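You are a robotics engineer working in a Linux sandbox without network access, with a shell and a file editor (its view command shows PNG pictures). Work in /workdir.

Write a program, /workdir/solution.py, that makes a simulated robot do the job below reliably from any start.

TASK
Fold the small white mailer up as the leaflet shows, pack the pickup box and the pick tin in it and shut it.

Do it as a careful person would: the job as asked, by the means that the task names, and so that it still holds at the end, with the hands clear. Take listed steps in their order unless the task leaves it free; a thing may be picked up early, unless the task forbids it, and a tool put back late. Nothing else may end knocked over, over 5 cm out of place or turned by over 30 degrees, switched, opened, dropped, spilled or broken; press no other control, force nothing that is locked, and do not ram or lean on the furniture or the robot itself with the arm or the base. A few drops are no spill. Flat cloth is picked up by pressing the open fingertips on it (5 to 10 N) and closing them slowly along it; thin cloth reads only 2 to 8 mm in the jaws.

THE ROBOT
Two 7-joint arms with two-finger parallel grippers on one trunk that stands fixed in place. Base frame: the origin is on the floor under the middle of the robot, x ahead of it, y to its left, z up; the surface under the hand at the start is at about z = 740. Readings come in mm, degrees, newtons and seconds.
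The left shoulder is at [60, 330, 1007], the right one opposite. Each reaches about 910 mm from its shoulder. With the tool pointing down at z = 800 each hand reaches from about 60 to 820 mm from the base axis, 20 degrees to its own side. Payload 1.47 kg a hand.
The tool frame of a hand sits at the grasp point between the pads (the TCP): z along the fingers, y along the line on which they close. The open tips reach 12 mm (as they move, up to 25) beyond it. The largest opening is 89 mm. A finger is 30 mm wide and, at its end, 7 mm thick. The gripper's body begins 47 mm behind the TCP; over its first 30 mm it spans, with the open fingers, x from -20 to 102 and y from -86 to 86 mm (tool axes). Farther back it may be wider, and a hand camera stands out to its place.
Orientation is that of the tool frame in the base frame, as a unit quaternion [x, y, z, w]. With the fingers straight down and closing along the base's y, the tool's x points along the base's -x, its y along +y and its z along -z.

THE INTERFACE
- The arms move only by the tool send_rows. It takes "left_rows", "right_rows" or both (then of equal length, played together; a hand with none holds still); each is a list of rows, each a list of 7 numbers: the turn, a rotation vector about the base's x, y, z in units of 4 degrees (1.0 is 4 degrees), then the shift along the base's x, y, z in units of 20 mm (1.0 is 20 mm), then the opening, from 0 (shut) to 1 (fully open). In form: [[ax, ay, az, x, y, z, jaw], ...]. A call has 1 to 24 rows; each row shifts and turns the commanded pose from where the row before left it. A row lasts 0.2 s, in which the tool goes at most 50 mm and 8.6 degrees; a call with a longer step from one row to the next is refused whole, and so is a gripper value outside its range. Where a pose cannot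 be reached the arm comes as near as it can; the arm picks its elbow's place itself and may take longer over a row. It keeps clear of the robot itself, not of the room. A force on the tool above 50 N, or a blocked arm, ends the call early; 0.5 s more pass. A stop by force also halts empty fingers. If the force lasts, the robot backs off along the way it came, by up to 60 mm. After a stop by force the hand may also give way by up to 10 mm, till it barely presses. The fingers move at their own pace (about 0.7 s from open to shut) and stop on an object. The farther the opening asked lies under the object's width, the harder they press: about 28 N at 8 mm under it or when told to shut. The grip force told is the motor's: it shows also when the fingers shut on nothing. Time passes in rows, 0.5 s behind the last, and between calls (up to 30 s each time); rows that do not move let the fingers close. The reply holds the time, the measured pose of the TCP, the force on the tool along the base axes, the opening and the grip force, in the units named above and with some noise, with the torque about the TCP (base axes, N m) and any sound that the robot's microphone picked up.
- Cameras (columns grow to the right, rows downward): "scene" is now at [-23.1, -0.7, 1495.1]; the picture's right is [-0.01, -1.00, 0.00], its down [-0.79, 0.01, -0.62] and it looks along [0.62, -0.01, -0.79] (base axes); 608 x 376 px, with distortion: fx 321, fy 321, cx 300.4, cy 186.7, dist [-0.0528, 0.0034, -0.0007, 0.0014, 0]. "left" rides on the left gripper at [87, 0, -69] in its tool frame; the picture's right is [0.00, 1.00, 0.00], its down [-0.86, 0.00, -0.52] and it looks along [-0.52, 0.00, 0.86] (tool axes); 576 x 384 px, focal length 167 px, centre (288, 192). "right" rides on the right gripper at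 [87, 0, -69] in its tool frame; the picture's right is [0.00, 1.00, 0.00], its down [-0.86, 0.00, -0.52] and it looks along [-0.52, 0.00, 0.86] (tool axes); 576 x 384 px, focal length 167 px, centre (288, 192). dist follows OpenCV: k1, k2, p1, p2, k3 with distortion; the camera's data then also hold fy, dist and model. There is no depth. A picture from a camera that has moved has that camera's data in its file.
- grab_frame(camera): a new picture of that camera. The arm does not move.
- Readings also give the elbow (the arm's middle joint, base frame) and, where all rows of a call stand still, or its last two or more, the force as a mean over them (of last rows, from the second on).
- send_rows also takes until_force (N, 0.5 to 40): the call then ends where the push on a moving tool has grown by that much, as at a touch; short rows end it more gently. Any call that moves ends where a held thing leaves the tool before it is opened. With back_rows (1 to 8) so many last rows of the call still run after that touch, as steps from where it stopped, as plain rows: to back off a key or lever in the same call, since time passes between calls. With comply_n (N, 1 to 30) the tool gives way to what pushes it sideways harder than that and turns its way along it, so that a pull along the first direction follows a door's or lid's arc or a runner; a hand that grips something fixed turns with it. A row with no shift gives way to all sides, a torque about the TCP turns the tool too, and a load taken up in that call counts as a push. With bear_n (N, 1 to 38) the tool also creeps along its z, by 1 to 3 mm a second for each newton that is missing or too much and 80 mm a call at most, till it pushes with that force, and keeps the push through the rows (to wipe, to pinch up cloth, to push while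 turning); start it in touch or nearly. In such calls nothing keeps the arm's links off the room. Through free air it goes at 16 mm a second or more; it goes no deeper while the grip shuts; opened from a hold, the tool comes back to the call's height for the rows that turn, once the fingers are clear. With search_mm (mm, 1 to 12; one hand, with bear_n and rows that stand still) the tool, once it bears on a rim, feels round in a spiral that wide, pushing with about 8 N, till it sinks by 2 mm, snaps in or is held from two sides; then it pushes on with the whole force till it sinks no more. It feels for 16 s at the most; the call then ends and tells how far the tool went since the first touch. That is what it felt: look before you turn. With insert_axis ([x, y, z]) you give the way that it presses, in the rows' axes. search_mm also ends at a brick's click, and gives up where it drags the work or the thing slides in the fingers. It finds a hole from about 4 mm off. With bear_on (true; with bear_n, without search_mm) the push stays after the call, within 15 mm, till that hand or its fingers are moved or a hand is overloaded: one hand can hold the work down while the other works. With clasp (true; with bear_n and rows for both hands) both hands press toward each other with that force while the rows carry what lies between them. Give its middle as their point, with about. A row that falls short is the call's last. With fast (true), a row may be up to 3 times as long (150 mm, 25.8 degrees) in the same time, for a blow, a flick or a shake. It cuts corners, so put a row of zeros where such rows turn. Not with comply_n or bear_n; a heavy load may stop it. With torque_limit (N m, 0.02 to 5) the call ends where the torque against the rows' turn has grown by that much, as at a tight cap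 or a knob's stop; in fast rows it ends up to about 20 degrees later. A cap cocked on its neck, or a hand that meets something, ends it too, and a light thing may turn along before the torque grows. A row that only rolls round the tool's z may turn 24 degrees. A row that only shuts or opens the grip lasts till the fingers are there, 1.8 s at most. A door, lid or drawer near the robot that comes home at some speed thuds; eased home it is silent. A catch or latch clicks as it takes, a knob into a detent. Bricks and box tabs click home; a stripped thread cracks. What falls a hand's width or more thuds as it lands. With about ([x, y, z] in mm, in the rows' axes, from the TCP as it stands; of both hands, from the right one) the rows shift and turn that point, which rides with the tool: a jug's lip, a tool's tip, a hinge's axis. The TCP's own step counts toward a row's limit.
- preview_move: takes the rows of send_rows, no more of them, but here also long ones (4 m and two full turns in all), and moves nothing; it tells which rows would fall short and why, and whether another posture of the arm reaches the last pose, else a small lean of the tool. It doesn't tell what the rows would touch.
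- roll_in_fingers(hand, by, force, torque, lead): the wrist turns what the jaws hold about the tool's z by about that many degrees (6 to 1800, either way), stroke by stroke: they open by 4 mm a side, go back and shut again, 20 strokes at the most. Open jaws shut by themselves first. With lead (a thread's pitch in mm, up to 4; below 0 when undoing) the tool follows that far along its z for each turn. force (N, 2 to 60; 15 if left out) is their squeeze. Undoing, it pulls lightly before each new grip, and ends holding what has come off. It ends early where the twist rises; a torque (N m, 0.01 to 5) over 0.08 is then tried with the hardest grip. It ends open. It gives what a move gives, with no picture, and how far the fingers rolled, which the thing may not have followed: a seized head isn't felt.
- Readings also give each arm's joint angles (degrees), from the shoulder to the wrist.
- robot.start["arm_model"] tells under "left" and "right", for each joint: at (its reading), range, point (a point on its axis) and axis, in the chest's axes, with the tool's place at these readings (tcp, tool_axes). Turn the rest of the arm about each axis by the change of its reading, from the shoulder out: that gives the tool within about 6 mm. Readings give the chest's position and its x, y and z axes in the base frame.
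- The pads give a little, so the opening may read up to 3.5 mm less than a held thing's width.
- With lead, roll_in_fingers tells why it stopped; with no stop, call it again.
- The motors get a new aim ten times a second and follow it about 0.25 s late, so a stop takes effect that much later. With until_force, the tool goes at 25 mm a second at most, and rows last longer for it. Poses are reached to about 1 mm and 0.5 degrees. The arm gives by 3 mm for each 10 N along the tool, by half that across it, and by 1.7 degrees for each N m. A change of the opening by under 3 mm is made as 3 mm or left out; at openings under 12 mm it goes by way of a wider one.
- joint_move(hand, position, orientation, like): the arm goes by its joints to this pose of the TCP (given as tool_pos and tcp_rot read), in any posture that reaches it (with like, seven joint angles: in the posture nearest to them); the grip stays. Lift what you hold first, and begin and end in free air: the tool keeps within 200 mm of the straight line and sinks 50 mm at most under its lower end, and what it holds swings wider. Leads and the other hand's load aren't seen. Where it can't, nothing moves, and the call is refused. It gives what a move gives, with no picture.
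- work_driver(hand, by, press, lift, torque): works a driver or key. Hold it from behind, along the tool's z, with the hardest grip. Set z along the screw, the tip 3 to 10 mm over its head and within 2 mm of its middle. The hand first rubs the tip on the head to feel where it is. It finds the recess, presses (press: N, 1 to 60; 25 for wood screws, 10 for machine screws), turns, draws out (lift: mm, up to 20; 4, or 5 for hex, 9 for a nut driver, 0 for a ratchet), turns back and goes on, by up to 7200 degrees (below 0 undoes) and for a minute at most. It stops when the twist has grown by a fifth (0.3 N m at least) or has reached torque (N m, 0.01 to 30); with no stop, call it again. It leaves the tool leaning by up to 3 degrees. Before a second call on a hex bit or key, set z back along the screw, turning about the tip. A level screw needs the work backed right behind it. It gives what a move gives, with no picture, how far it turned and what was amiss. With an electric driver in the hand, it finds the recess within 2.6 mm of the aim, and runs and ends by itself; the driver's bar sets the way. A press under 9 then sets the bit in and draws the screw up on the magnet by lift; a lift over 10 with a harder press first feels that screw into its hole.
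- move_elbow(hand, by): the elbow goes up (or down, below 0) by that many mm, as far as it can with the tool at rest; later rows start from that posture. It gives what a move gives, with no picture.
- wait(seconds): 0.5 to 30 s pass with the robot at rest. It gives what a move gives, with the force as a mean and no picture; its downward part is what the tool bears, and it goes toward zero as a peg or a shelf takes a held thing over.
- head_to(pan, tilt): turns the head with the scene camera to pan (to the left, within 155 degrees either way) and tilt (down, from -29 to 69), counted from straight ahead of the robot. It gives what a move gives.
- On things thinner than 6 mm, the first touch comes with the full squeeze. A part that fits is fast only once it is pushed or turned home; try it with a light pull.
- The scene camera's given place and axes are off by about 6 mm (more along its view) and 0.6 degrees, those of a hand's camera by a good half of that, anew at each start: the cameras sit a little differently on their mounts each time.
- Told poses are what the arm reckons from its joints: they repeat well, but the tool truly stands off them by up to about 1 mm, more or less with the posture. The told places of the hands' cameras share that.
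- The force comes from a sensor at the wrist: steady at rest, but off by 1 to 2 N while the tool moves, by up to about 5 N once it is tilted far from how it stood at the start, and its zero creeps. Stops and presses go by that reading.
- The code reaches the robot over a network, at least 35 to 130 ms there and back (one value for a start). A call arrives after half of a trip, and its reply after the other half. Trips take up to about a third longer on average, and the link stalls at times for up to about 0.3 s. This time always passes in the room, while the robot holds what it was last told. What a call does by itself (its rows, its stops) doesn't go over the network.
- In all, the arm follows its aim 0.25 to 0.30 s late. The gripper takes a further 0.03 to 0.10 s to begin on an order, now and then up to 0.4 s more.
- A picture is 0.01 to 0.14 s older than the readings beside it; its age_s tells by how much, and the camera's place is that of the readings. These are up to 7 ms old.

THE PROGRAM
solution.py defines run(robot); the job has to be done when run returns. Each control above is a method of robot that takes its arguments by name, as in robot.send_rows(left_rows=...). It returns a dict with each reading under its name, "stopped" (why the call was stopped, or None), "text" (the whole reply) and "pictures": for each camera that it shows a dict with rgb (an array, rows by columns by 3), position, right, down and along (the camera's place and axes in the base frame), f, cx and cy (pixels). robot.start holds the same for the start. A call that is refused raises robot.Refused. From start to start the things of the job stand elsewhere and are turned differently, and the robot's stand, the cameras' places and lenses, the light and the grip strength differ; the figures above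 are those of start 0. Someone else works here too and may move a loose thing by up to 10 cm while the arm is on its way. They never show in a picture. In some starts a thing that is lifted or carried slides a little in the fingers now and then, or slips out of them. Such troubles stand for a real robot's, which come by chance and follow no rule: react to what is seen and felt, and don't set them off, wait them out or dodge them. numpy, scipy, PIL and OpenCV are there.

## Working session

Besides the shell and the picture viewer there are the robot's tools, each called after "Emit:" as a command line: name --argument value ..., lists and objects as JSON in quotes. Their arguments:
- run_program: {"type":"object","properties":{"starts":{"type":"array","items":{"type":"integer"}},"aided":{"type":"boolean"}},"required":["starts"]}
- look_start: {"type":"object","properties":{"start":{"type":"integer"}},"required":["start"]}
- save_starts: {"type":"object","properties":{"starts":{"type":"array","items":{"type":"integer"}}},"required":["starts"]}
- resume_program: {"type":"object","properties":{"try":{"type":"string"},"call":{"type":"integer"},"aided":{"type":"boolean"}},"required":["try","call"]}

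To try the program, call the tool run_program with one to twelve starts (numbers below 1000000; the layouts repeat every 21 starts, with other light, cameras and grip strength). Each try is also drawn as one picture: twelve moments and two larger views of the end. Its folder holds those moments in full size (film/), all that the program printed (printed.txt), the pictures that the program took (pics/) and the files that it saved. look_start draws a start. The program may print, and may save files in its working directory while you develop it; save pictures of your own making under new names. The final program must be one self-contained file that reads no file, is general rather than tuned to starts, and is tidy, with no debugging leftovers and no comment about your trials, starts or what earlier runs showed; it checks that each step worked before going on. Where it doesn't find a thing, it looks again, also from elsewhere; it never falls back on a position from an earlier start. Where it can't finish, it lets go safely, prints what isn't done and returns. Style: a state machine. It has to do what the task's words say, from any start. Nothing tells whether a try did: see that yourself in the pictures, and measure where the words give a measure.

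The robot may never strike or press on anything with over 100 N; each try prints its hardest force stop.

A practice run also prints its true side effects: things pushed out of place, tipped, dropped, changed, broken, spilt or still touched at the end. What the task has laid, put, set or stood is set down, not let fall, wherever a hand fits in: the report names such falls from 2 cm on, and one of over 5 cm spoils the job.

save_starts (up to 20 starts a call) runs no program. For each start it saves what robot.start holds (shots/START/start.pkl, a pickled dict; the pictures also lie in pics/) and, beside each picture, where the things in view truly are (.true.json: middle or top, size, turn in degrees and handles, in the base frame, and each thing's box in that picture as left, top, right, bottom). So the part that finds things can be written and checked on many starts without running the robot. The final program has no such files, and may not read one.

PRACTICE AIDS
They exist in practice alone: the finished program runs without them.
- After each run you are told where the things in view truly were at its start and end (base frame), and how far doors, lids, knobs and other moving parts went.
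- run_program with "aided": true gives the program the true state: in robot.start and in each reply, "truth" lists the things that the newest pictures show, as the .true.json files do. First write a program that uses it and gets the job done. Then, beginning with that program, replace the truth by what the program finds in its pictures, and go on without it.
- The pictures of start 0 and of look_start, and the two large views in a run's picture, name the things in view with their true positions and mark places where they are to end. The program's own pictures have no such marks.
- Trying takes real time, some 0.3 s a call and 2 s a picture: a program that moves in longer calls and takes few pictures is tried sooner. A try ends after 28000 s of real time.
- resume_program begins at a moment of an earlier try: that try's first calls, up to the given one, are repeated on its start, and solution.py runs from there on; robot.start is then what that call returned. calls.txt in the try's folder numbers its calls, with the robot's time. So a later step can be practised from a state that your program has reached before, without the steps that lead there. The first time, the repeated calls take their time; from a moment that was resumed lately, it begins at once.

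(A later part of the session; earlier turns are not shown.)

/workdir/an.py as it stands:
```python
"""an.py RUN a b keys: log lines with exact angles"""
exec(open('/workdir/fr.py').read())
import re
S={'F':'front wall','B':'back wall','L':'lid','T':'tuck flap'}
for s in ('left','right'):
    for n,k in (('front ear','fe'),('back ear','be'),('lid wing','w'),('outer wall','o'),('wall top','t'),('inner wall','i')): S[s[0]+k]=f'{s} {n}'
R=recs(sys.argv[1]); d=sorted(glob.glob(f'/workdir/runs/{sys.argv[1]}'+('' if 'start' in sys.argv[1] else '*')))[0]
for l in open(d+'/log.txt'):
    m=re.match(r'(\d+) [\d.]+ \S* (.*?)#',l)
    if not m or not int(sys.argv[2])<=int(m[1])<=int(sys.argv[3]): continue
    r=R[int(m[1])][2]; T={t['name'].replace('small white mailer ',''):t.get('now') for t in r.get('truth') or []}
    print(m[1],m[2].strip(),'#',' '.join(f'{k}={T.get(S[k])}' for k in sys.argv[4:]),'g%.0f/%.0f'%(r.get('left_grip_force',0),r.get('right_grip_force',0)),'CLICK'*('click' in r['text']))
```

```bash
cd /workdir && python3 lg.py 066_start8 21 36 -v | cut -c1-250; python3 lg.py 066_start11 36 62 -v | cut -c1-250; grep -h "thud" runs/066*/log.txt | cut -c1-200 | head
```

```text
##### 066_start8
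21 make_room:1082>pick:1120  |L -0,0,1 F-0,0,0 w67.8 #
22 make_room:1082>pick:1122  |L -0,-0,6 F0,0,0 w41.9 # box@550,235,751,-76,0
23 turn_blank:1153>make_room:1084  |L -0,0,20 F0,0,-1 w41.9 # box@550,235,764,-76,0
24 turn_blank:1153>make_room:1086  |L -0,1,20 F0,0,0 w14.1 # box@554,278,749,-77,0 >> stopped in row 3 (left hand): the held thing left the tool
!!!!! SETBACK the thing slipped out of the fingers
25 let_go:1008  |L -0,1,110 F0,0,-0 w25.9 #
26 let_go:1008  |R 568,-278,250 F0,0,0 w70.1 #
27 let_go:1008>park:990  |L -0,270,250 F0,0,0 w25.9 #
28 let_go:1008>park:992 joint_move |l -0,270,250 F0,0,0 w25.9 #
29 let_go:1008>park:990  |R -1,-270,250 F0,-0,-0 w70.1 #
30 let_go:1008>park:992 joint_move |r -0,-270,251 F0,0,0 w70.1 #
===== TURN_BLANK after call 30
31 locate:946 left #
32 locate:946 right #
   fit ['left', 'right'] 51 488,-56,-20 share 0.99
   locate: err 0.1,-0.3,0.2 before -0.0,-0.8,0.2
33 turn_blank:1159>park:990  |L 0,270,250 F0,0,-0 w25.9 #
34 turn_blank:1159>park:992  |L 0,270,250 F0,0,0 w25.9 #
35 turn_blank:1159>park:990  |R -0,-270,250 F1,0,-0 w70.1 #
36 turn_blank:1159>park:992  |R -0,-270,250 F0,-0,-0 w70.1 #
37 60.0 turn_blank:1168  |L -81.3,149.3,69.4 F0.2,0.3,0.1 w0.0 |R 80.3,-149.4,69.7 F0.5,0.4,0.4 w0.0 #
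##### 066_start11
36 locate:946 left #
37 locate:946 right #
   fit ['left', 'right'] 51 476,61,15 share 0.92
   locate: err -1.1,-0.0,0.3 before -1.1,0.5,0.2
38 turn_blank:1170  |L -74,143,0 F-0,1,3 |R 74,-143,0 F-0,-0,2 #
39 turn_blank:1172  |L -23,151,2 F-2,1,5 |R 4,-162,0 F-1,-0,1 # M@468,54,742,-6,0 >> stopped in row 7 (left hand): the force on the tool passed its limit at 50 N 
40 turn_blank:1172  |L 3,147,4 F-2,0,6 |R -30,-162,1 F1,0,0 # M@463,55,742,-18,0 >> stopped in row 4 (left hand): the force on the tool passed its limit at 50 N 
41 turn_blank:1172  |L 106,37,3 F-1,4,11 |R -182,-78,-1 F0,-0,0 # M@451,55,742,-70,0
42 turn_blank:1174  |L -82,150,150 F-1,0,-0 |R 82,-148,149 F-0,-0,0.0 # M@452,56,742,-70,0
43 locate:946 left #
44 locate:946 right #
   fit ['left', 'right'] 51 451,55,-74 share 0.20
45 locate:949 scene #
   fit ['left', 'right', 'scene'] 51 471,179,-124 share 0.05
   fit ['left', 'right', 'scene'] 51 450,57,-70 share 0.85
   fit ['left', 'right', 'scene'] 51 450,57,-70 share 0.85
   locate: err -1.3,-1.5,-0.2 before 21.4,-17.3,-10.0
!!!!! SETBACK the mailer did not follow the fingers
46 let_go:1008  |L -32,145,240 F-0,0,-0 w70.1 #
47 let_go:1008  |R 76,-176,240 F-0,0,0 w70.1 #
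48 let_go:1008>park:990  |L 0,270,250 F0,0,-0 w70.1 #
49 let_go:1008>park:992 joint_move |l -0,270,250 F0,0,0 w70.1 #
50 let_go:1008>park:990  |R -1,-270,250 F-0,1,1 w70.1 #
51 let_go:1008>park:992 joint_move |r -0,-270,250 F0,0,1 w70.1 #
===== TURN_BLANK after call 51
52 locate:946 left #
53 locate:946 right #
   fit ['left', 'right'] 51 450,57,-70 share 0.92
   locate: err -1.7,-2.0,-0.2 before -1.3,-1.5,-0.2
54 turn_blank:1159>park:990  |L 0,270,250 F0,0,-0 w70.1 #
55 turn_blank:1159>park:992 joint_move |l -0,270,250 F0,0,0 w70.1 #
56 turn_blank:1159>park:990  |R 1,-270,250 F0,0,0 w70.1 #
57 turn_blank:1159>park:992 joint_move |r 0,-270,249 F0,0,0 w70.1 #
58 turn_blank:1168  |L -81,151,70 F-0,0,0.0 |R 82,-150,70 F-0,-0,0 #
59 locate:946 left #
60 locate:946 right #
   fit ['left', 'right'] 51 450,56,-70 share 0.73
   locate: err -0.7,-1.7,-0.0 before -1.7,-2.0,-0.2
61 turn_blank:1170  |L -74,143,0 F-0,1,3 |R 74,-142,0 F-1,1,2 #
62 turn_blank:1172  |L -25,136,0 F-3,3,4 |R 68,-166,-1 F1,-3,0 # M@444,31,742,-79,0
63 101.0 turn_blank:1174  |L -81.2,150.2,149.6 F-0.1,0.4,0.2 w0.0 |R 81.1,-149.2,150.0 F-0.3,-0.1,0.3 w0.0 # M@444,30,742,-79,0
```

```bash
cd /workdir && python3 an.py 066_start7 205 226 F B ro rt ri | cut -c1-200; python3 an.py 066_start9 166 192 F B lo lt li rfe rbe lfe lbe| cut -c1-220
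```

```text
205 |R -0.6,-150.5,39.8 F-1.1,-0.4,-0.2 w36.0 # F=90.3 B=None ro=0.6 rt=0.6 ri=0.2 g24/0 
206 |R -0.4,-240.1,129.9 F-0.8,-0.2,-0.2 w0.0 # F=90.4 B=88.4 ro=None rt=None ri=0.2 g24/23 
207 |L -54.6,46.5,28.6 F0.1,0.4,-0.6 w2.9 |R -0.8,-202.4,12.5 F-0.6,-0.2,-0.1 w0.0 # F=90.3 B=88.4 ro=0.8 rt=0.6 ri=0.2 g24/22 
208 |L -52.4,43.1,22.4 F0.5,2.1,3.2 w3.2 |R 0.4,-77.5,93.8 F-1.5,-2.4,1.3 w0.0 # F=89.6 B=None ro=90.4 rt=29.3 ri=12.3 g24/22 
209 |l -52.9,43.1,22.3 F-0.9,2.6,5.0 w2.9 |R -1.1,-69.6,92.5 F-0.2,-1.2,1.2 w0.0 # F=89.7 B=None ro=90.4 rt=31.5 ri=10.2 g24/22 
210 right # F=89.7 B=None ro=90.4 rt=31.5 ri=10.2 g0/0 
211 |R -1.6,-77.8,79.1 F-0.9,-2.0,0.7 w50.4 # F=89.7 B=None ro=90.4 rt=51.2 ri=11.5 g24/0 
212 |l -52.9,42.8,22.3 F0.3,1.3,4.2 w2.9 |R -0.5,-71.7,67.6 F-0.8,-1.8,1.2 w53.6 # F=89.7 B=None ro=90.4 rt=66.5 ri=10.6 g24/0 
213 |l -53.1,43.4,22.2 F-0.8,3.2,4.8 w2.9 |R -1.0,-72.0,9.6 F-1.0,-1.9,1.5 w36.8 # F=89.8 B=87.7 ro=90.0 rt=98.4 ri=52.8 g24/2 
214 |l -53.1,43.0,22.4 F-0.8,3.5,4.9 w2.9 |R -1.0,-86.2,14.9 F-0.1,-3.1,-3.3 w9.1 # F=90.1 B=87.8 ro=89.9 rt=71.5 ri=108.6 g24/18 
215 |l -53.3,42.8,22.0 F-0.8,2.5,4.8 w2.9 |R -0.8,-84.1,10.7 F-0.7,-2.1,0.0 w14.1 # F=90.0 B=87.9 ro=89.6 rt=79.0 ri=100.2 g24/1 
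216 |l -53.3,42.3,21.9 F-0.6,2.2,4.7 w2.9 |R -1.4,-79.9,88.5 F-0.6,-0.8,0.2 w40.0 # F=90.0 B=None ro=89.6 rt=79.0 ri=100.2 g24/0 
217 |R -0.8,-79.7,93.9 F-0.9,-0.5,0.1 w0.0 # F=90.0 B=None ro=89.6 rt=79.0 ri=100.1 g24/21 
218 |l -53.5,42.2,22.1 F-0.3,0.2,4.0 w2.9 |R -1.4,-80.2,70.2 F-0.8,-0.2,0.1 w0.0 # F=90.0 B=None ro=89.6 rt=79.1 ri=100.1 g24/21 
219 |l -53.8,41.9,22.0 F-0.5,0.4,4.7 w3.2 |R -2.6,-79.1,60.5 F3.8,3.3,9.7 w0.0 # F=89.9 B=None ro=89.6 rt=80.9 ri=98.3 g24/21 CLICK
220 |R -3.0,-79.1,59.3 F3.0,3.1,14.0 w0.0 # F=89.9 B=None ro=89.5 rt=85.0 ri=94.3 g24/21 
221 |l -53.9,41.8,22.0 F-0.9,0.6,4.8 w3.2 |R -3.6,-78.9,58.0 F3.1,2.1,14.3 w0.0 # F=89.9 B=None ro=89.5 rt=89.9 ri=89.4 g24/21 
222 |l -54.2,40.5,22.0 F-0.9,-1.7,4.0 w3.2 |R -7.7,-78.5,54.1 F-0.3,3.4,8.4 w0.0 # F=89.9 B=None ro=89.5 rt=90.9 ri=88.4 g24/21 
223 |l -54.2,40.5,22.0 F-1.1,-1.6,3.8 w3.2 |R -7.6,-78.5,53.9 F4.7,1.5,15.6 w0.0 # F=89.9 B=None ro=89.5 rt=90.9 ri=88.4 g24/21 
224 |L -54.3,72.2,106.4 F-0.4,0.2,-1.0 w14.7 |r -7.6,-79.5,53.8 F3.6,-0.2,16.9 w0.0 # F=89.9 B=89.2 ro=89.5 rt=90.9 ri=88.4 g0/21 
225 |R -9.9,-80.1,143.3 F-0.7,-0.7,-0.4 w12.0 # F=89.9 B=None ro=None rt=91.2 ri=88.1 g0/0 
226 |L -0.9,270.7,250.1 F-0.2,0.3,-1.0 w14.7 # F=89.9 B=89.2 ro=89.5 rt=91.2 ri=88.1 g0/0 
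166 |L 0.9,203.5,13.0 F0.2,-0.3,0.9 w0.0 |R -53.7,-46.2,29.5 F0.6,0.5,1.7 w2.9 # F=89.8 B=66.6 lo=0.0 lt=0.0 li=-0.0 rfe=77.5 rbe=77.3 lfe=78.9 lbe=77.2 g22/25 
167 |L 1.4,78.7,93.0 F0.2,2.7,0.8 w0.0 |R -51.4,-43.9,22.4 F1.3,-1.2,5.1 w2.9 # F=89.6 B=66.5 lo=90.5 lt=24.8 li=12.3 rfe=77.5 rbe=77.3 lfe=90.1 lbe=91.9 g22/25 
168 |L 1.7,70.4,93.0 F1.2,1.3,1.1 w0.0 |r -52.5,-43.5,22.3 F0.4,-0.7,5.0 w2.9 # F=89.7 B=66.5 lo=90.4 lt=27.7 li=10.4 rfe=77.5 rbe=77.3 lfe=90.1 lbe=92.1 g22/25 
169 left # F=89.7 B=66.5 lo=90.4 lt=27.7 li=10.4 rfe=77.5 rbe=77.3 lfe=90.1 lbe=92.1 g0/0 
170 |L 1.7,78.6,79.8 F0.1,1.4,1.9 w49.6 |r -52.4,-43.5,22.3 F1.0,0.1,4.8 w2.9 # F=89.7 B=66.5 lo=90.4 lt=46.6 li=12.0 rfe=77.5 rbe=77.3 lfe=90.0 lbe=94.8 g0/25 
171 |R -53.0,-67.0,85.9 F1.2,0.0,0.2 w29.9 # F=89.4 B=66.5 lo=90.4 lt=48.5 li=10.8 rfe=77.4 rbe=77.2 lfe=90.0 lbe=95.1 g0/0 
172 |R 0.2,-150.8,149.8 F0.0,0.0,-0.2 w87.6 # F=89.3 B=66.5 lo=90.4 lt=49.5 li=10.3 rfe=77.3 rbe=77.2 lfe=90.0 lbe=95.3 g0/0 
173 right # F=89.3 B=66.5 lo=90.4 lt=49.5 li=10.3 rfe=77.3 rbe=77.2 lfe=90.0 lbe=95.3 g0/0 
174 |R 4.8,-87.4,41.7 F-3.7,-1.7,11.3 w89.9 # F=None B=80.2 lo=90.4 lt=50.6 li=9.9 rfe=77.6 rbe=77.0 lfe=90.0 lbe=90.5 g0/4 
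175 |R 7.4,-86.7,49.8 F0.2,-0.8,3.8 w54.8 # F=None B=90.3 lo=90.4 lt=50.7 li=9.2 rfe=77.7 rbe=78.7 lfe=90.0 lbe=90.0 g0/0 
176 |L -3.4,83.9,80.0 F1.4,1.1,1.6 w49.3 |R 5.0,-86.2,48.0 F4.7,-0.4,12.5 w56.3 # F=None B=92.6 lo=90.4 lt=51.4 li=9.2 rfe=78.0 rbe=79.0 lfe=90.0 lbe=90.0 g0/4 
177 |R 2.4,-86.6,46.4 F1.2,-1.3,11.8 w64.1 # F=None B=92.5 lo=90.4 lt=52.0 li=9.1 rfe=77.8 rbe=79.1 lfe=90.0 lbe=90.0 g0/3 
178 |L -0.4,70.8,67.9 F-0.5,0.9,2.4 w53.6 |r 2.7,-86.5,46.2 F2.4,-0.9,10.8 w64.1 # F=None B=None lo=90.4 lt=64.9 li=12.7 rfe=77.8 rbe=79.2 lfe=90.0 lbe=89.9 g0/3 
179 |L -0.3,71.7,10.7 F-0.3,-1.1,1.1 w34.5 |r 3.4,-86.6,46.5 F3.4,-0.3,10.8 w64.4 # F=87.6 B=91.4 lo=89.0 lt=74.1 li=80.5 rfe=77.9 rbe=79.4 lfe=89.4 lbe=89.4 g1/3 
180 |L -0.3,84.5,16.7 F-0.1,-2.0,-2.6 w9.9 |r 2.6,-86.8,46.1 F2.7,-0.6,10.1 w64.1 # F=87.8 B=91.4 lo=90.0 lt=69.3 li=110.7 rfe=77.9 rbe=80.5 lfe=89.5 lbe=89.5 g13/2 
181 |L -0.1,82.7,11.6 F1.1,0.0,0.8 w13.9 |r 1.9,-85.7,46.2 F2.3,1.1,9.9 w64.1 # F=87.8 B=91.5 lo=89.7 lt=66.8 li=108.1 rfe=76.8 rbe=79.7 lfe=89.5 lbe=89.5 g1/3 
182 |L 0.4,79.6,89.4 F0.5,0.1,0.2 w39.7 |r 1.2,-86.4,45.6 F1.6,0.4,9.4 w64.1 # F=None B=92.4 lo=51.6 lt=38.1 li=63.2 rfe=76.1 rbe=79.2 lfe=85.1 lbe=88.1 g0/2 
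183 |L 0.1,79.5,94.7 F0.5,0.1,0.4 w0.0 |r 1.2,-86.4,45.6 F1.3,0.2,9.7 w64.1 # F=None B=92.4 lo=51.6 lt=38.1 li=63.2 rfe=76.1 rbe=79.2 lfe=85.0 lbe=88.1 g22/2 
184 |L 0.3,79.8,70.9 F0.4,-0.1,0.4 w0.0 |r 1.1,-85.9,45.6 F0.8,0.8,10.1 w64.1 # F=None B=92.5 lo=51.2 lt=42.1 li=71.1 rfe=76.0 rbe=79.2 lfe=85.0 lbe=88.1 g23/2 
185 |L 0.4,79.7,62.4 F5.6,-1.0,16.7 w0.0 |r -0.1,-86.1,44.9 F-0.1,0.7,8.9 w64.4 # F=None B=92.2 lo=50.4 lt=43.1 li=77.9 rfe=74.9 rbe=78.2 lfe=85.3 lbe=88.0 g22/2 
186 |L 0.5,79.8,62.4 F4.3,-1.8,17.1 w0.0 |r -0.1,-86.1,44.9 F-0.1,0.7,8.9 w64.4 # F=None B=92.2 lo=50.4 lt=42.7 li=78.2 rfe=74.8 rbe=78.2 lfe=85.0 lbe=88.0 g22/2 
187 |L 0.4,79.8,62.4 F2.4,-1.9,18.0 w0.0 |r -0.1,-86.2,44.8 F0.2,0.7,8.8 w64.4 # F=None B=92.2 lo=50.4 lt=42.4 li=78.5 rfe=74.8 rbe=78.1 lfe=85.0 lbe=88.0 g22/1 
188 |L 0.4,79.8,62.3 F1.8,-0.1,18.4 w0.0 |r -0.1,-86.2,44.8 F-0.0,0.6,8.9 w64.4 # F=None B=92.2 lo=50.4 lt=42.4 li=78.6 rfe=74.7 rbe=78.1 lfe=85.3 lbe=88.0 g22/1 
189 |L 0.4,79.8,62.3 F1.4,-1.2,20.1 w0.0 |r -0.1,-86.2,44.8 F-0.0,0.7,8.7 w64.4 # F=None B=92.2 lo=50.4 lt=41.9 li=79.1 rfe=74.7 rbe=78.1 lfe=85.7 lbe=88.0 g22/2 
190 |L 0.4,90.2,108.8 F0.7,0.2,-0.2 w0.0 |r 0.4,-86.6,44.7 F0.6,0.3,7.9 w64.4 # F=None B=91.5 lo=50.3 lt=38.1 li=63.2 rfe=74.4 rbe=77.7 lfe=85.4 lbe=87.7 g23/1 
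191 |L 0.9,90.7,198.6 F0.5,0.3,0.0 w69.9 |r 0.3,-86.6,44.6 F0.3,0.3,8.5 w64.4 # F=88.9 B=91.1 lo=None lt=None li=63.1 rfe=74.2 rbe=77.5 lfe=None lbe=None g0/1 
192 |R -1.9,-86.7,133.2 F0.0,-0.1,0.1 w76.0 # F=77.5 B=74.7 lo=None lt=38.1 li=63.1 rfe=73.0 rbe=76.5 lfe=None lbe=None g0/0 
```

```bash
cd /workdir; wc -l src/*.py; cat src/p1_base.py src/p2_arms.py
```

```text
  172 src/p1_base.py
  265 src/p2_arms.py
  232 src/p3_eyes.py
  113 src/p4_plan.py
  795 src/p5_job.py
 1577 total
"""Folds the small white mailer as its leaflet shows, packs the pickup box and the pick tin, and shuts it.

Lengths are in mm, angles in degrees, forces in N. Most moves are written in the mailer's frame: its origin
lies on the table under the middle of the base, u (x) points to the lid, v (y) to the left and z up;
w is the distance from the middle toward the side that is being worked on.
"""
import math
import re
from collections import Counter
from dataclasses import dataclass
from enum import Enum, auto
from typing import NamedTuple

import cv2
import numpy as np
from scipy.optimize import least_squares
from scipy.spatial.transform import Rotation

TABLE = 740.0
X, Y, Z = np.eye(3)
LEFT, RIGHT = 1, -1
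HANDS = (LEFT, RIGHT)
NAME = {LEFT: "left", RIGHT: "right"}


class Setback(Exception):
    """A step did not work out."""


def require(condition, complaint):
    if not condition:
        raise Setback(complaint)


# ---------------------------------------------------------------- geometry

def vec(*values):
    return np.array(values, float)


def unit(v):
    return np.asarray(v, float) / np.linalg.norm(v)


def sind(angle):
    return math.sin(math.radians(angle))


def cosd(angle):
    return math.cos(math.radians(angle))


def wrap(angle, period=360):
    return (angle + period / 2) % period - period / 2


def heading(angle):
    return vec(cosd(angle), sind(angle), 0)


def turn(axis, angle):
    return cv2.Rodrigues(unit(axis) * math.radians(angle))[0]


class Place(NamedTuple):
    """A frame that lies on the table."""
    x: float
    y: float
    yaw: float = 0.0

    @property
    def axes(self):
        return turn(Z, self.yaw)

    def to_base(self, points):
        return np.asarray(points, float) @ self.axes.T + vec(self.x, self.y, TABLE)

    def to_local(self, points):
        return (np.asarray(points, float) - vec(self.x, self.y, TABLE)) @ self.axes

    def toward(self, other, share):
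        return Place(self.x + share * (other.x - self.x), self.y + share * (other.y - self.y),
                     self.yaw + share * wrap(other.yaw - self.yaw))

    def distance(self, other):
        return math.hypot(other.x - self.x, other.y - self.y)


# ---------------------------------------------------------------- the things

CARD = 3.0
RIM = 62.0


def mailer_cut():
    """The blank's panels: name -> (parent, point on the crease, direction of the crease, outline when flat)."""
    def across(half):
        return half + [(u, -v) for u, v in reversed(half)]

    cut = {
        "base": (None, None, None, across([(-54, 88.2), (54, 88.2)])),
        "front": ("base", (-54, 0), Y, across([(-101.5, 0.1), (-104.5, 8), (-112.4, 11), (-112.4, 85), (-54, 85)])),
        "back": ("base", (54, 0), -Y, across([(54, 85), (113.2, 85)])),
        "lid": ("back", (113.2, 0), -Y, across([(113.2, 77.2), (218, 77.2)])),
        "flap": ("lid", (218, 0), -Y, across([(218, 72), (253.5, 72), (264.5, 65.5), (270, 54)])),
    }
    ear = [(56.5, 85), (110, 85), (109.5, 108), (95.3, 134.5), (56.5, 134.5)]
    wing = [(115, 77.2), (118, 87.5), (124, 98.5), (134, 109), (147, 119.5), (159, 126.5), (193, 126.5), (211, 77.2)]
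    for s in HANDS:
        for name, parent, w, outline in (
                ("front ear", "front", 85, [(-u, v) for u, v in ear]),
                ("back ear", "back", 85, ear),
                ("wing", "lid", 77.2, wing),
                ("outer", "base", 88.2, [(-55.3, 88.2), (55.3, 88.2), (55.3, 147.5), (-55.3, 147.5)]),
                ("top", ("outer", s), 147.2, [(-51.3, 147.2), (51.3, 147.2), (51.3, 154.1), (-51.3, 154.1)]),
                ("inner", ("top", s), 154.1, [(-51.8, 154.1), (51.8, 154.1), (47.8, 211), (-47.8, 211)])):
            cut[name, s] = (parent, (0, s * w), s * X, [(u, s * v) for u, v in outline])
    return cut


CUT = mailer_cut()


class Face(NamedTuple):
    """A flat face of a thing."""
    corners: np.ndarray
    normal: np.ndarray
    firm: bool = True  # Its edges are known well enough to measure the thing's place by.
    plain: bool = True  # It shows the thing's own tint, not the glow of the table.


def mailer_faces(folds, loose=()):
    """Both faces of each panel, with the creases bent by the angles in folds. Loose panels may stand otherwise."""
    poses, faces = {}, []
    for name, (parent, point, axis, outline) in CUT.items():
        rot, shift, firm = poses.get(parent, (np.eye(3), vec(0, 0, CARD / 2), True))
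        if folds.get(name):
            bend, pivot = turn(axis, folds[name]), vec(*point, 0)
            rot, shift = rot @ bend, rot @ (pivot - bend @ pivot) + shift
        firm = firm and name not in loose
        poses[name] = rot, shift, firm
        middle = np.c_[outline, np.zeros(len(outline))] @ rot.T + shift
        for normal in (rot[:, 2], -rot[:, 2]):
            plain = normal[2] > 0.5 or normal @ (middle.mean(0) - RIM / 2 * Z) < 0
            faces += [Face(middle + side * CARD / 2 * normal, normal, firm, plain) for side in ((1,) if plain else (1, -1))]
    return faces


def prism_faces(outline, bottom, top):
    low, high = (np.c_[outline, np.full(len(outline), z)] for z in (bottom, top))
    return [Face(high, Z)] + [Face(np.array([low[i - 1], low[i], high[i], high[i - 1]]),
                                   unit(np.cross(low[i] - low[i - 1], Z))) for i in range(len(low))]


@dataclass(eq=False)
class Item:
    """A thing to be packed. Its own x runs along the fingers' width, its y across the jaws."""
    name: str
    faces: list
    tint: tuple  # range of its warmth, see View
    mark: str  # the colour that nothing else has
    width: float
    radius: float
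    yaws: tuple  # the turns in which it looks different


BOX = Item("pickup box", prism_faces([(46, 21), (-46, 21), (-46, -21), (46, -21)], 0, 19), (-9, -0.25), "teal",
           42, 50, tuple(range(-180, 0, 10)))
TIN = Item("pick tin", prism_faces([25 * heading(a)[:2] for a in range(0, 360, 15)], 8, 16), (0.2, 9), "orange",
           50, 25, (0,))
CARD_TINT = (-9, -0.2)


# ---------------------------------------------------------------- moving

TIP = 24.0  # from the TCP to the ends of the shut fingers
OPEN = 89.0
JOINT_STIFFNESS = vec(430, 520, 800, 800, 400, 400, 400)  # N m / rad


class Way(NamedTuple):
    """A waypoint: where the ends of the shut fingers are, the tool's axes and the opening. None: as before."""
    tip: object = None
    rot: object = None
    jaw: float = None
    step: float = 40.0  # the longest row
    rows: int = 1  # the fewest rows

    def but(self, **changes):
        return self._replace(**changes)


def tool(along, camera):
    """Tool axes with the fingers along one direction and the camera's side toward another."""
    z = unit(along)
    x = unit(camera - z * np.dot(camera, z))
    return np.column_stack([x, np.cross(z, x), z])


def upright(camera, toward=X, lean=0):
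    """Fingers down, with the wrist leaning toward a direction."""
    return turn(np.cross(Z, toward), lean) @ tool(-Z, camera)


def shortfall(jaw):
    """How far the finger ends draw back at this opening."""
    return 54.3 - math.sqrt(55 ** 2 - (jaw / 2 - 8.5) ** 2)


def jaws_at(point, rot, jaw, step=40.0):
    """The waypoint that has the middle between the open finger ends at this point."""
    return Way(np.asarray(point, float) + shortfall(jaw) * rot[:, 2], rot, jaw, step)


def against(point, normal, rot, step=40.0):
    """The waypoint at which the shut fingers rest at this point on a face with this normal."""
    a, b = rot[:, 0] @ normal, rot[:, 1] @ normal
    offset = 15 * math.tanh(5 * a) * rot[:, 0] + 7 * math.tanh(5 * b) * rot[:, 1]
    return Way(point + offset + normal * (15 * abs(a) + 7 * abs(b) - offset @ normal), rot, 0, step)


class Chain:
    """The kinematics of one arm in the base frame."""

    def __init__(self, start, hand):
        model, origin, axes = start["arm_model"][NAME[hand]], start["chest position"], np.array(start["chest axes"])
        self.zero, self.range = np.array(model["at"]), np.array(model["range"])
        self.points, self.axes = np.array(model["point"]) @ axes + origin, np.array(model["axis"]) @ axes
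        self.tcp = np.array(model["tcp"]) @ axes + origin
        self.rot = Rotation.from_matrix((np.array(model["tool_axes"]) @ axes).T).as_matrix()
        self.hand = hand

    def forward(self, joints):
        """The TCP, the tool's axes, and a point on each joint's axis and its direction."""
        rot, shift, points, axes = np.eye(3), np.zeros(3), np.zeros((7, 3)), np.zeros((7, 3))
        for i in range(7):
            points[i], axes[i] = rot @ self.points[i] + shift, rot @ self.axes[i]
            bend = turn(axes[i], joints[i] - self.zero[i])
            rot, shift = bend @ rot, bend @ (shift - points[i]) + points[i]
        return rot @ self.tcp + shift, rot @ self.rot, points, axes

    def posture(self, tcp, rot):
        """Joint angles for this pose with the elbow up and the wrist unflipped."""
        camera = self.hand * math.degrees(math.atan2(rot[1, 0], rot[0, 0]))
        wanted = vec(0, 20, 15, 110, 0, 50, wrap(camera + 35) - 15)
        joints = wanted.copy()
        for k in range(60):
            at, axes_now, points, axes = self.forward(joints)
            error = np.r_[(tcp - at) / 300, cv2.Rodrigues(rot @ axes_now.T)[0].ravel()]
            jacobian = np.vstack([np.cross(axes, at - points).T / 300, axes.T])
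            inverse = jacobian.T @ np.linalg.inv(jacobian @ jacobian.T + 1e-3 * np.eye(6))
            change = inverse @ error + (k < 45) * 0.3 * (np.eye(7) - inverse @ jacobian) @ np.radians(wanted - joints)
            joints += np.degrees(change * min(1, 0.4 / (np.abs(change).max() + 1e-9)))
            joints = np.clip(joints, self.range[:, 0] + 2, self.range[:, 1] - 2)
        return joints


class Arms:
    """Moves both arms along waypoints that are given in a frame on the table."""

    def __init__(self, robot):
        self.robot, self.reply = robot, robot.start
        self.frame = Place(0, 0)
        self.chains = {hand: Chain(robot.start, hand) for hand in HANDS}
        self.ordered = {hand: self.measured(hand) for hand in HANDS}
        self.jaws = {hand: self.width(hand) for hand in HANDS}
        self.clicks = 0
        self.adrift = set()  # hands whose commanded pose is known only roughly, since they were stopped under load

    def reading(self, hand, name):
        return np.asarray(self.reply[f"{NAME[hand]}_{name}"], float)

    def measured(self, hand):
        return self.reading(hand, "tool_pos"), Rotation.from_quat(self.reading(hand, "tcp_rot")).as_matrix()

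    def width(self, hand):
        return float(self.reading(hand, "width"))

    def force(self, hand):
        return self.reading(hand, "contact_force") @ self.frame.axes

    def local(self, tcp, rot):
        return self.frame.to_local(tcp + TIP * rot[:, 2]), self.frame.axes.T @ rot

    def in_base(self, way):
        rot = self.frame.axes @ way.rot
        return self.frame.to_base(way.tip) - TIP * rot[:, 2], rot

    def aim(self, hand):
        """The waypoint that the hand was last sent to."""
        return Way(*self.local(*self.ordered[hand]), self.jaws[hand])

    def tip(self, hand):
        """Where the hand's finger ends are."""
        return self.local(*self.measured(hand))[0]

    def give(self, hand, force):
        """How far the arm gives way to this force on the finger ends."""
        tcp, rot, points, axes = self.chains[hand].forward(self.reading(hand, "joint angles"))
        jacobian = (np.cross(axes, tcp + TIP * rot[:, 2] - points) @ self.frame.axes).T / 1000
        return 1000 * (jacobian / JOINT_STIFFNESS) @ jacobian.T @ force

    def rows_for(self, routes):
        """Cuts the hands' routes into rows that keep step with each other."""
        now, rows = {hand: self.aim(hand) for hand in routes}, []
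        for k in range(max(map(len, routes.values()))):
            legs, count = {}, 1
            for hand, route in routes.items():
                way, old = route[k] if k < len(route) else Way(), now[hand]
                new = Way(*(old[i] if way[i] is None else way[i] for i in range(3)))
                shift, spin = np.asarray(new.tip, float) - old.tip, Rotation.from_matrix(new.rot @ old.rot.T)
                legs[hand], now[hand] = (old, shift, spin.as_rotvec(), new.jaw), new.but(tip=old.tip + shift)
                count = max(count, way.rows, math.ceil(np.linalg.norm(shift) / way.step - 1e-6),
                            math.ceil(math.degrees(spin.magnitude()) / 7 - 1e-6))
            rows += [{hand: Way(old.tip + shift * i / count, cv2.Rodrigues(spin * i / count)[0] @ old.rot, jaw)
                      for hand, (old, shift, spin, jaw) in legs.items()} for i in range(1, count + 1)]
        return rows

    def send(self, rows, **options):
        """Plays up to 24 rows. If they end early, gives the reason, the hand concerned and the rows played."""
        lists, poses = {}, [self.ordered]
        for row in rows:
            poses.append(poses[-1] | {hand: self.in_base(way) for hand, way in row.items()})
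            for hand, way in row.items():
                (tcp, rot), (old_tcp, old_rot) = poses[-1][hand], poses[-2][hand]
                spin = np.degrees(Rotation.from_matrix(rot @ old_rot.T).as_rotvec())
                lists.setdefault(f"{NAME[hand]}_rows", []).append(
                    np.r_[spin / 4, (tcp - old_tcp) / 20, np.clip(way.jaw / OPEN, 0, 1)].tolist())
        self.reply = self.robot.send_rows(**lists, **options)
        text = self.reply["text"]
        self.clicks += text.count("click")
        end = (re.search(r"stopped in row (?P<row>\d+) \((?P<hand>\w+) hand", text)
               or re.search(r"(?P<hand>\w+) hand out of reach.*?row (?P<row>\d+)", text))
        played = int(end["row"]) if end else len(rows)
        self.ordered = poses[played]
        self.jaws.update({hand: way.jaw for hand, way in rows[max(played - 1, 0)].items()})
        if not end and not self.reply["stopped"]:
            return None
        hand = RIGHT if end and end["hand"] == NAME[RIGHT] else LEFT
        if not self.reply["stopped"]:
            reason, halted = "reach", [hand]
        elif "as much as was asked" in text:
            reason, halted = "touch", list(rows[0])
        else:
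            reason, halted = "loss" if "held thing" in text else "block", HANDS
        self.ordered.update({hand: self.measured(hand) for hand in halted})
        self.adrift.update(halted)
        return reason, hand, played

    def settle(self, hand):
        """In free air a hand stands where it was sent, which tells its commanded pose again."""
        if hand in self.adrift:
            self.ordered[hand] = self.measured(hand)
            self.adrift.remove(hand)

    def move(self, routes, holding=False, grazing=False, **options):
        """Takes the hands along their routes (hand -> waypoints). True if until_force ended the move."""
        rows, jolts = self.rows_for(routes), 0
        while rows:
            before = {hand: self.aim(hand) for hand in HANDS}
            bearing = [hand for hand in HANDS if hand not in routes and np.linalg.norm(self.force(hand)) > 8]
            stop = self.send(rows[:24], **options)
            if not stop:
                rows = rows[24:]
                continue
            reason, hand, played = stop
            if reason == "touch":
                return True
            if reason == "reach":
                miss = np.linalg.norm(self.tip(hand) - rows[played - 1][hand].tip)
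                require(miss < 25, f"the {NAME[hand]} hand cannot reach that far")
                rows = self.leading_to(rows[played:], {})
                continue
            # The move goes on after a jolt to a hand that rubs on the work, or when loose card left the jaws.
            jolts += reason == "block"
            rubbing = hand in bearing or (grazing and np.linalg.norm(self.force(hand)) < 12)
            require(reason == "loss" or (jolts < 3 and rubbing), f"the {NAME[hand]} hand was blocked")
            require(not holding or hand not in routes, "the thing slipped out of the fingers")
            rows = self.leading_to(rows[max(played - 1 - (reason == "block"), 0):],
                                   {hand: before[hand].but(step=4) for hand in HANDS if hand not in routes})
        for hand in routes:
            if np.linalg.norm(self.tip(hand) - self.aim(hand).tip) > 10 + 1.5 * np.linalg.norm(self.force(hand)):
                self.adrift.add(hand)
                raise Setback(f"the {NAME[hand]} hand fell short of its aim")
        return False

    def leading_to(self, rows, still):
        """These rows, behind those that take the hands at rest back to their places and the others to the first row."""
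        if not rows:
            return []
        lead = self.rows_for({hand: [Way()] * len(still) + [way] for hand, way in rows[0].items()}
                             | {hand: [way] for hand, way in still.items()})
        return lead + [lead[-1] | row for row in rows[1:]]

    def go(self, hand, *ways, **options):
        return self.move({hand: ways}, **options)

    def shift(self, hand, by, step=40.0, **options):
        return self.go(hand, Way(self.aim(hand).tip + by, step=step), **options)

    def unwound(self, hand):
        """The tool's axes after a roll that takes the last joint well away from its ends."""
        joints = self.reading(hand, "joint angles")
        axis = self.chains[hand].forward(joints)[3][6] @ self.frame.axes
        return turn(axis, np.clip(joints[6], -100, 100) - joints[6]) @ self.aim(hand).rot

    def repose(self, hand, way):
        """Takes a hand in free air to this waypoint, by its joints unless its posture is already about right."""
        tcp, rot = self.in_base(way)
        joints = self.chains[hand].posture(tcp, rot)
        if np.abs(joints - self.reading(hand, "joint angles")).max() > 35:
            self.reply = self.robot.joint_move(hand=NAME[hand], position=tcp.tolist(), like=joints.tolist(),
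                                               orientation=Rotation.from_matrix(rot).as_quat().tolist())
            self.ordered[hand] = self.measured(hand) if self.reply["stopped"] else (tcp, rot)
            self.adrift.discard(hand)
            require(not self.reply["stopped"], "a hand was blocked")
        else:
            self.go(hand, way)

    def push(self, hand, force, zero, along=np.eye(3), enough=lambda: False):
        """Leans the fingers on what they touch until they exert this force, as far as it lies along these axes."""
        size = np.linalg.norm(force)
        for _ in range(4):
            missing = along.T @ along @ (force + self.force(hand) - zero)
            if np.linalg.norm(missing) < max(1.2, 0.12 * size) or enough():
                break
            self.shift(hand, self.give(hand, missing * min(1, size / np.linalg.norm(missing))), step=4)
        return (zero - self.force(hand)) @ force / size

    def hold_down(self, hand, point, rot, force, sideways=(0, 0)):
        """Presses the shut fingers down on the card at this point."""
        tip = np.asarray(point, float) + (15 * abs(rot[2, 0]) + 1.5 * abs(rot[2, 1])) * Z
        self.go(hand, Way(tip + 22 * Z, rot, 0), Way(tip + 9 * Z, step=14))
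        zero = self.force(hand)
        self.go(hand, Way(tip + 3 * Z), Way(tip - Z, step=2), Way(tip - self.give(hand, force * Z), step=6))
        require(self.push(hand, vec(*sideways, -force), zero) > force / 2 and abs(self.tip(hand)[2] - tip[2]) < 8,
                "the fingers did not come to bear on the mailer")
```

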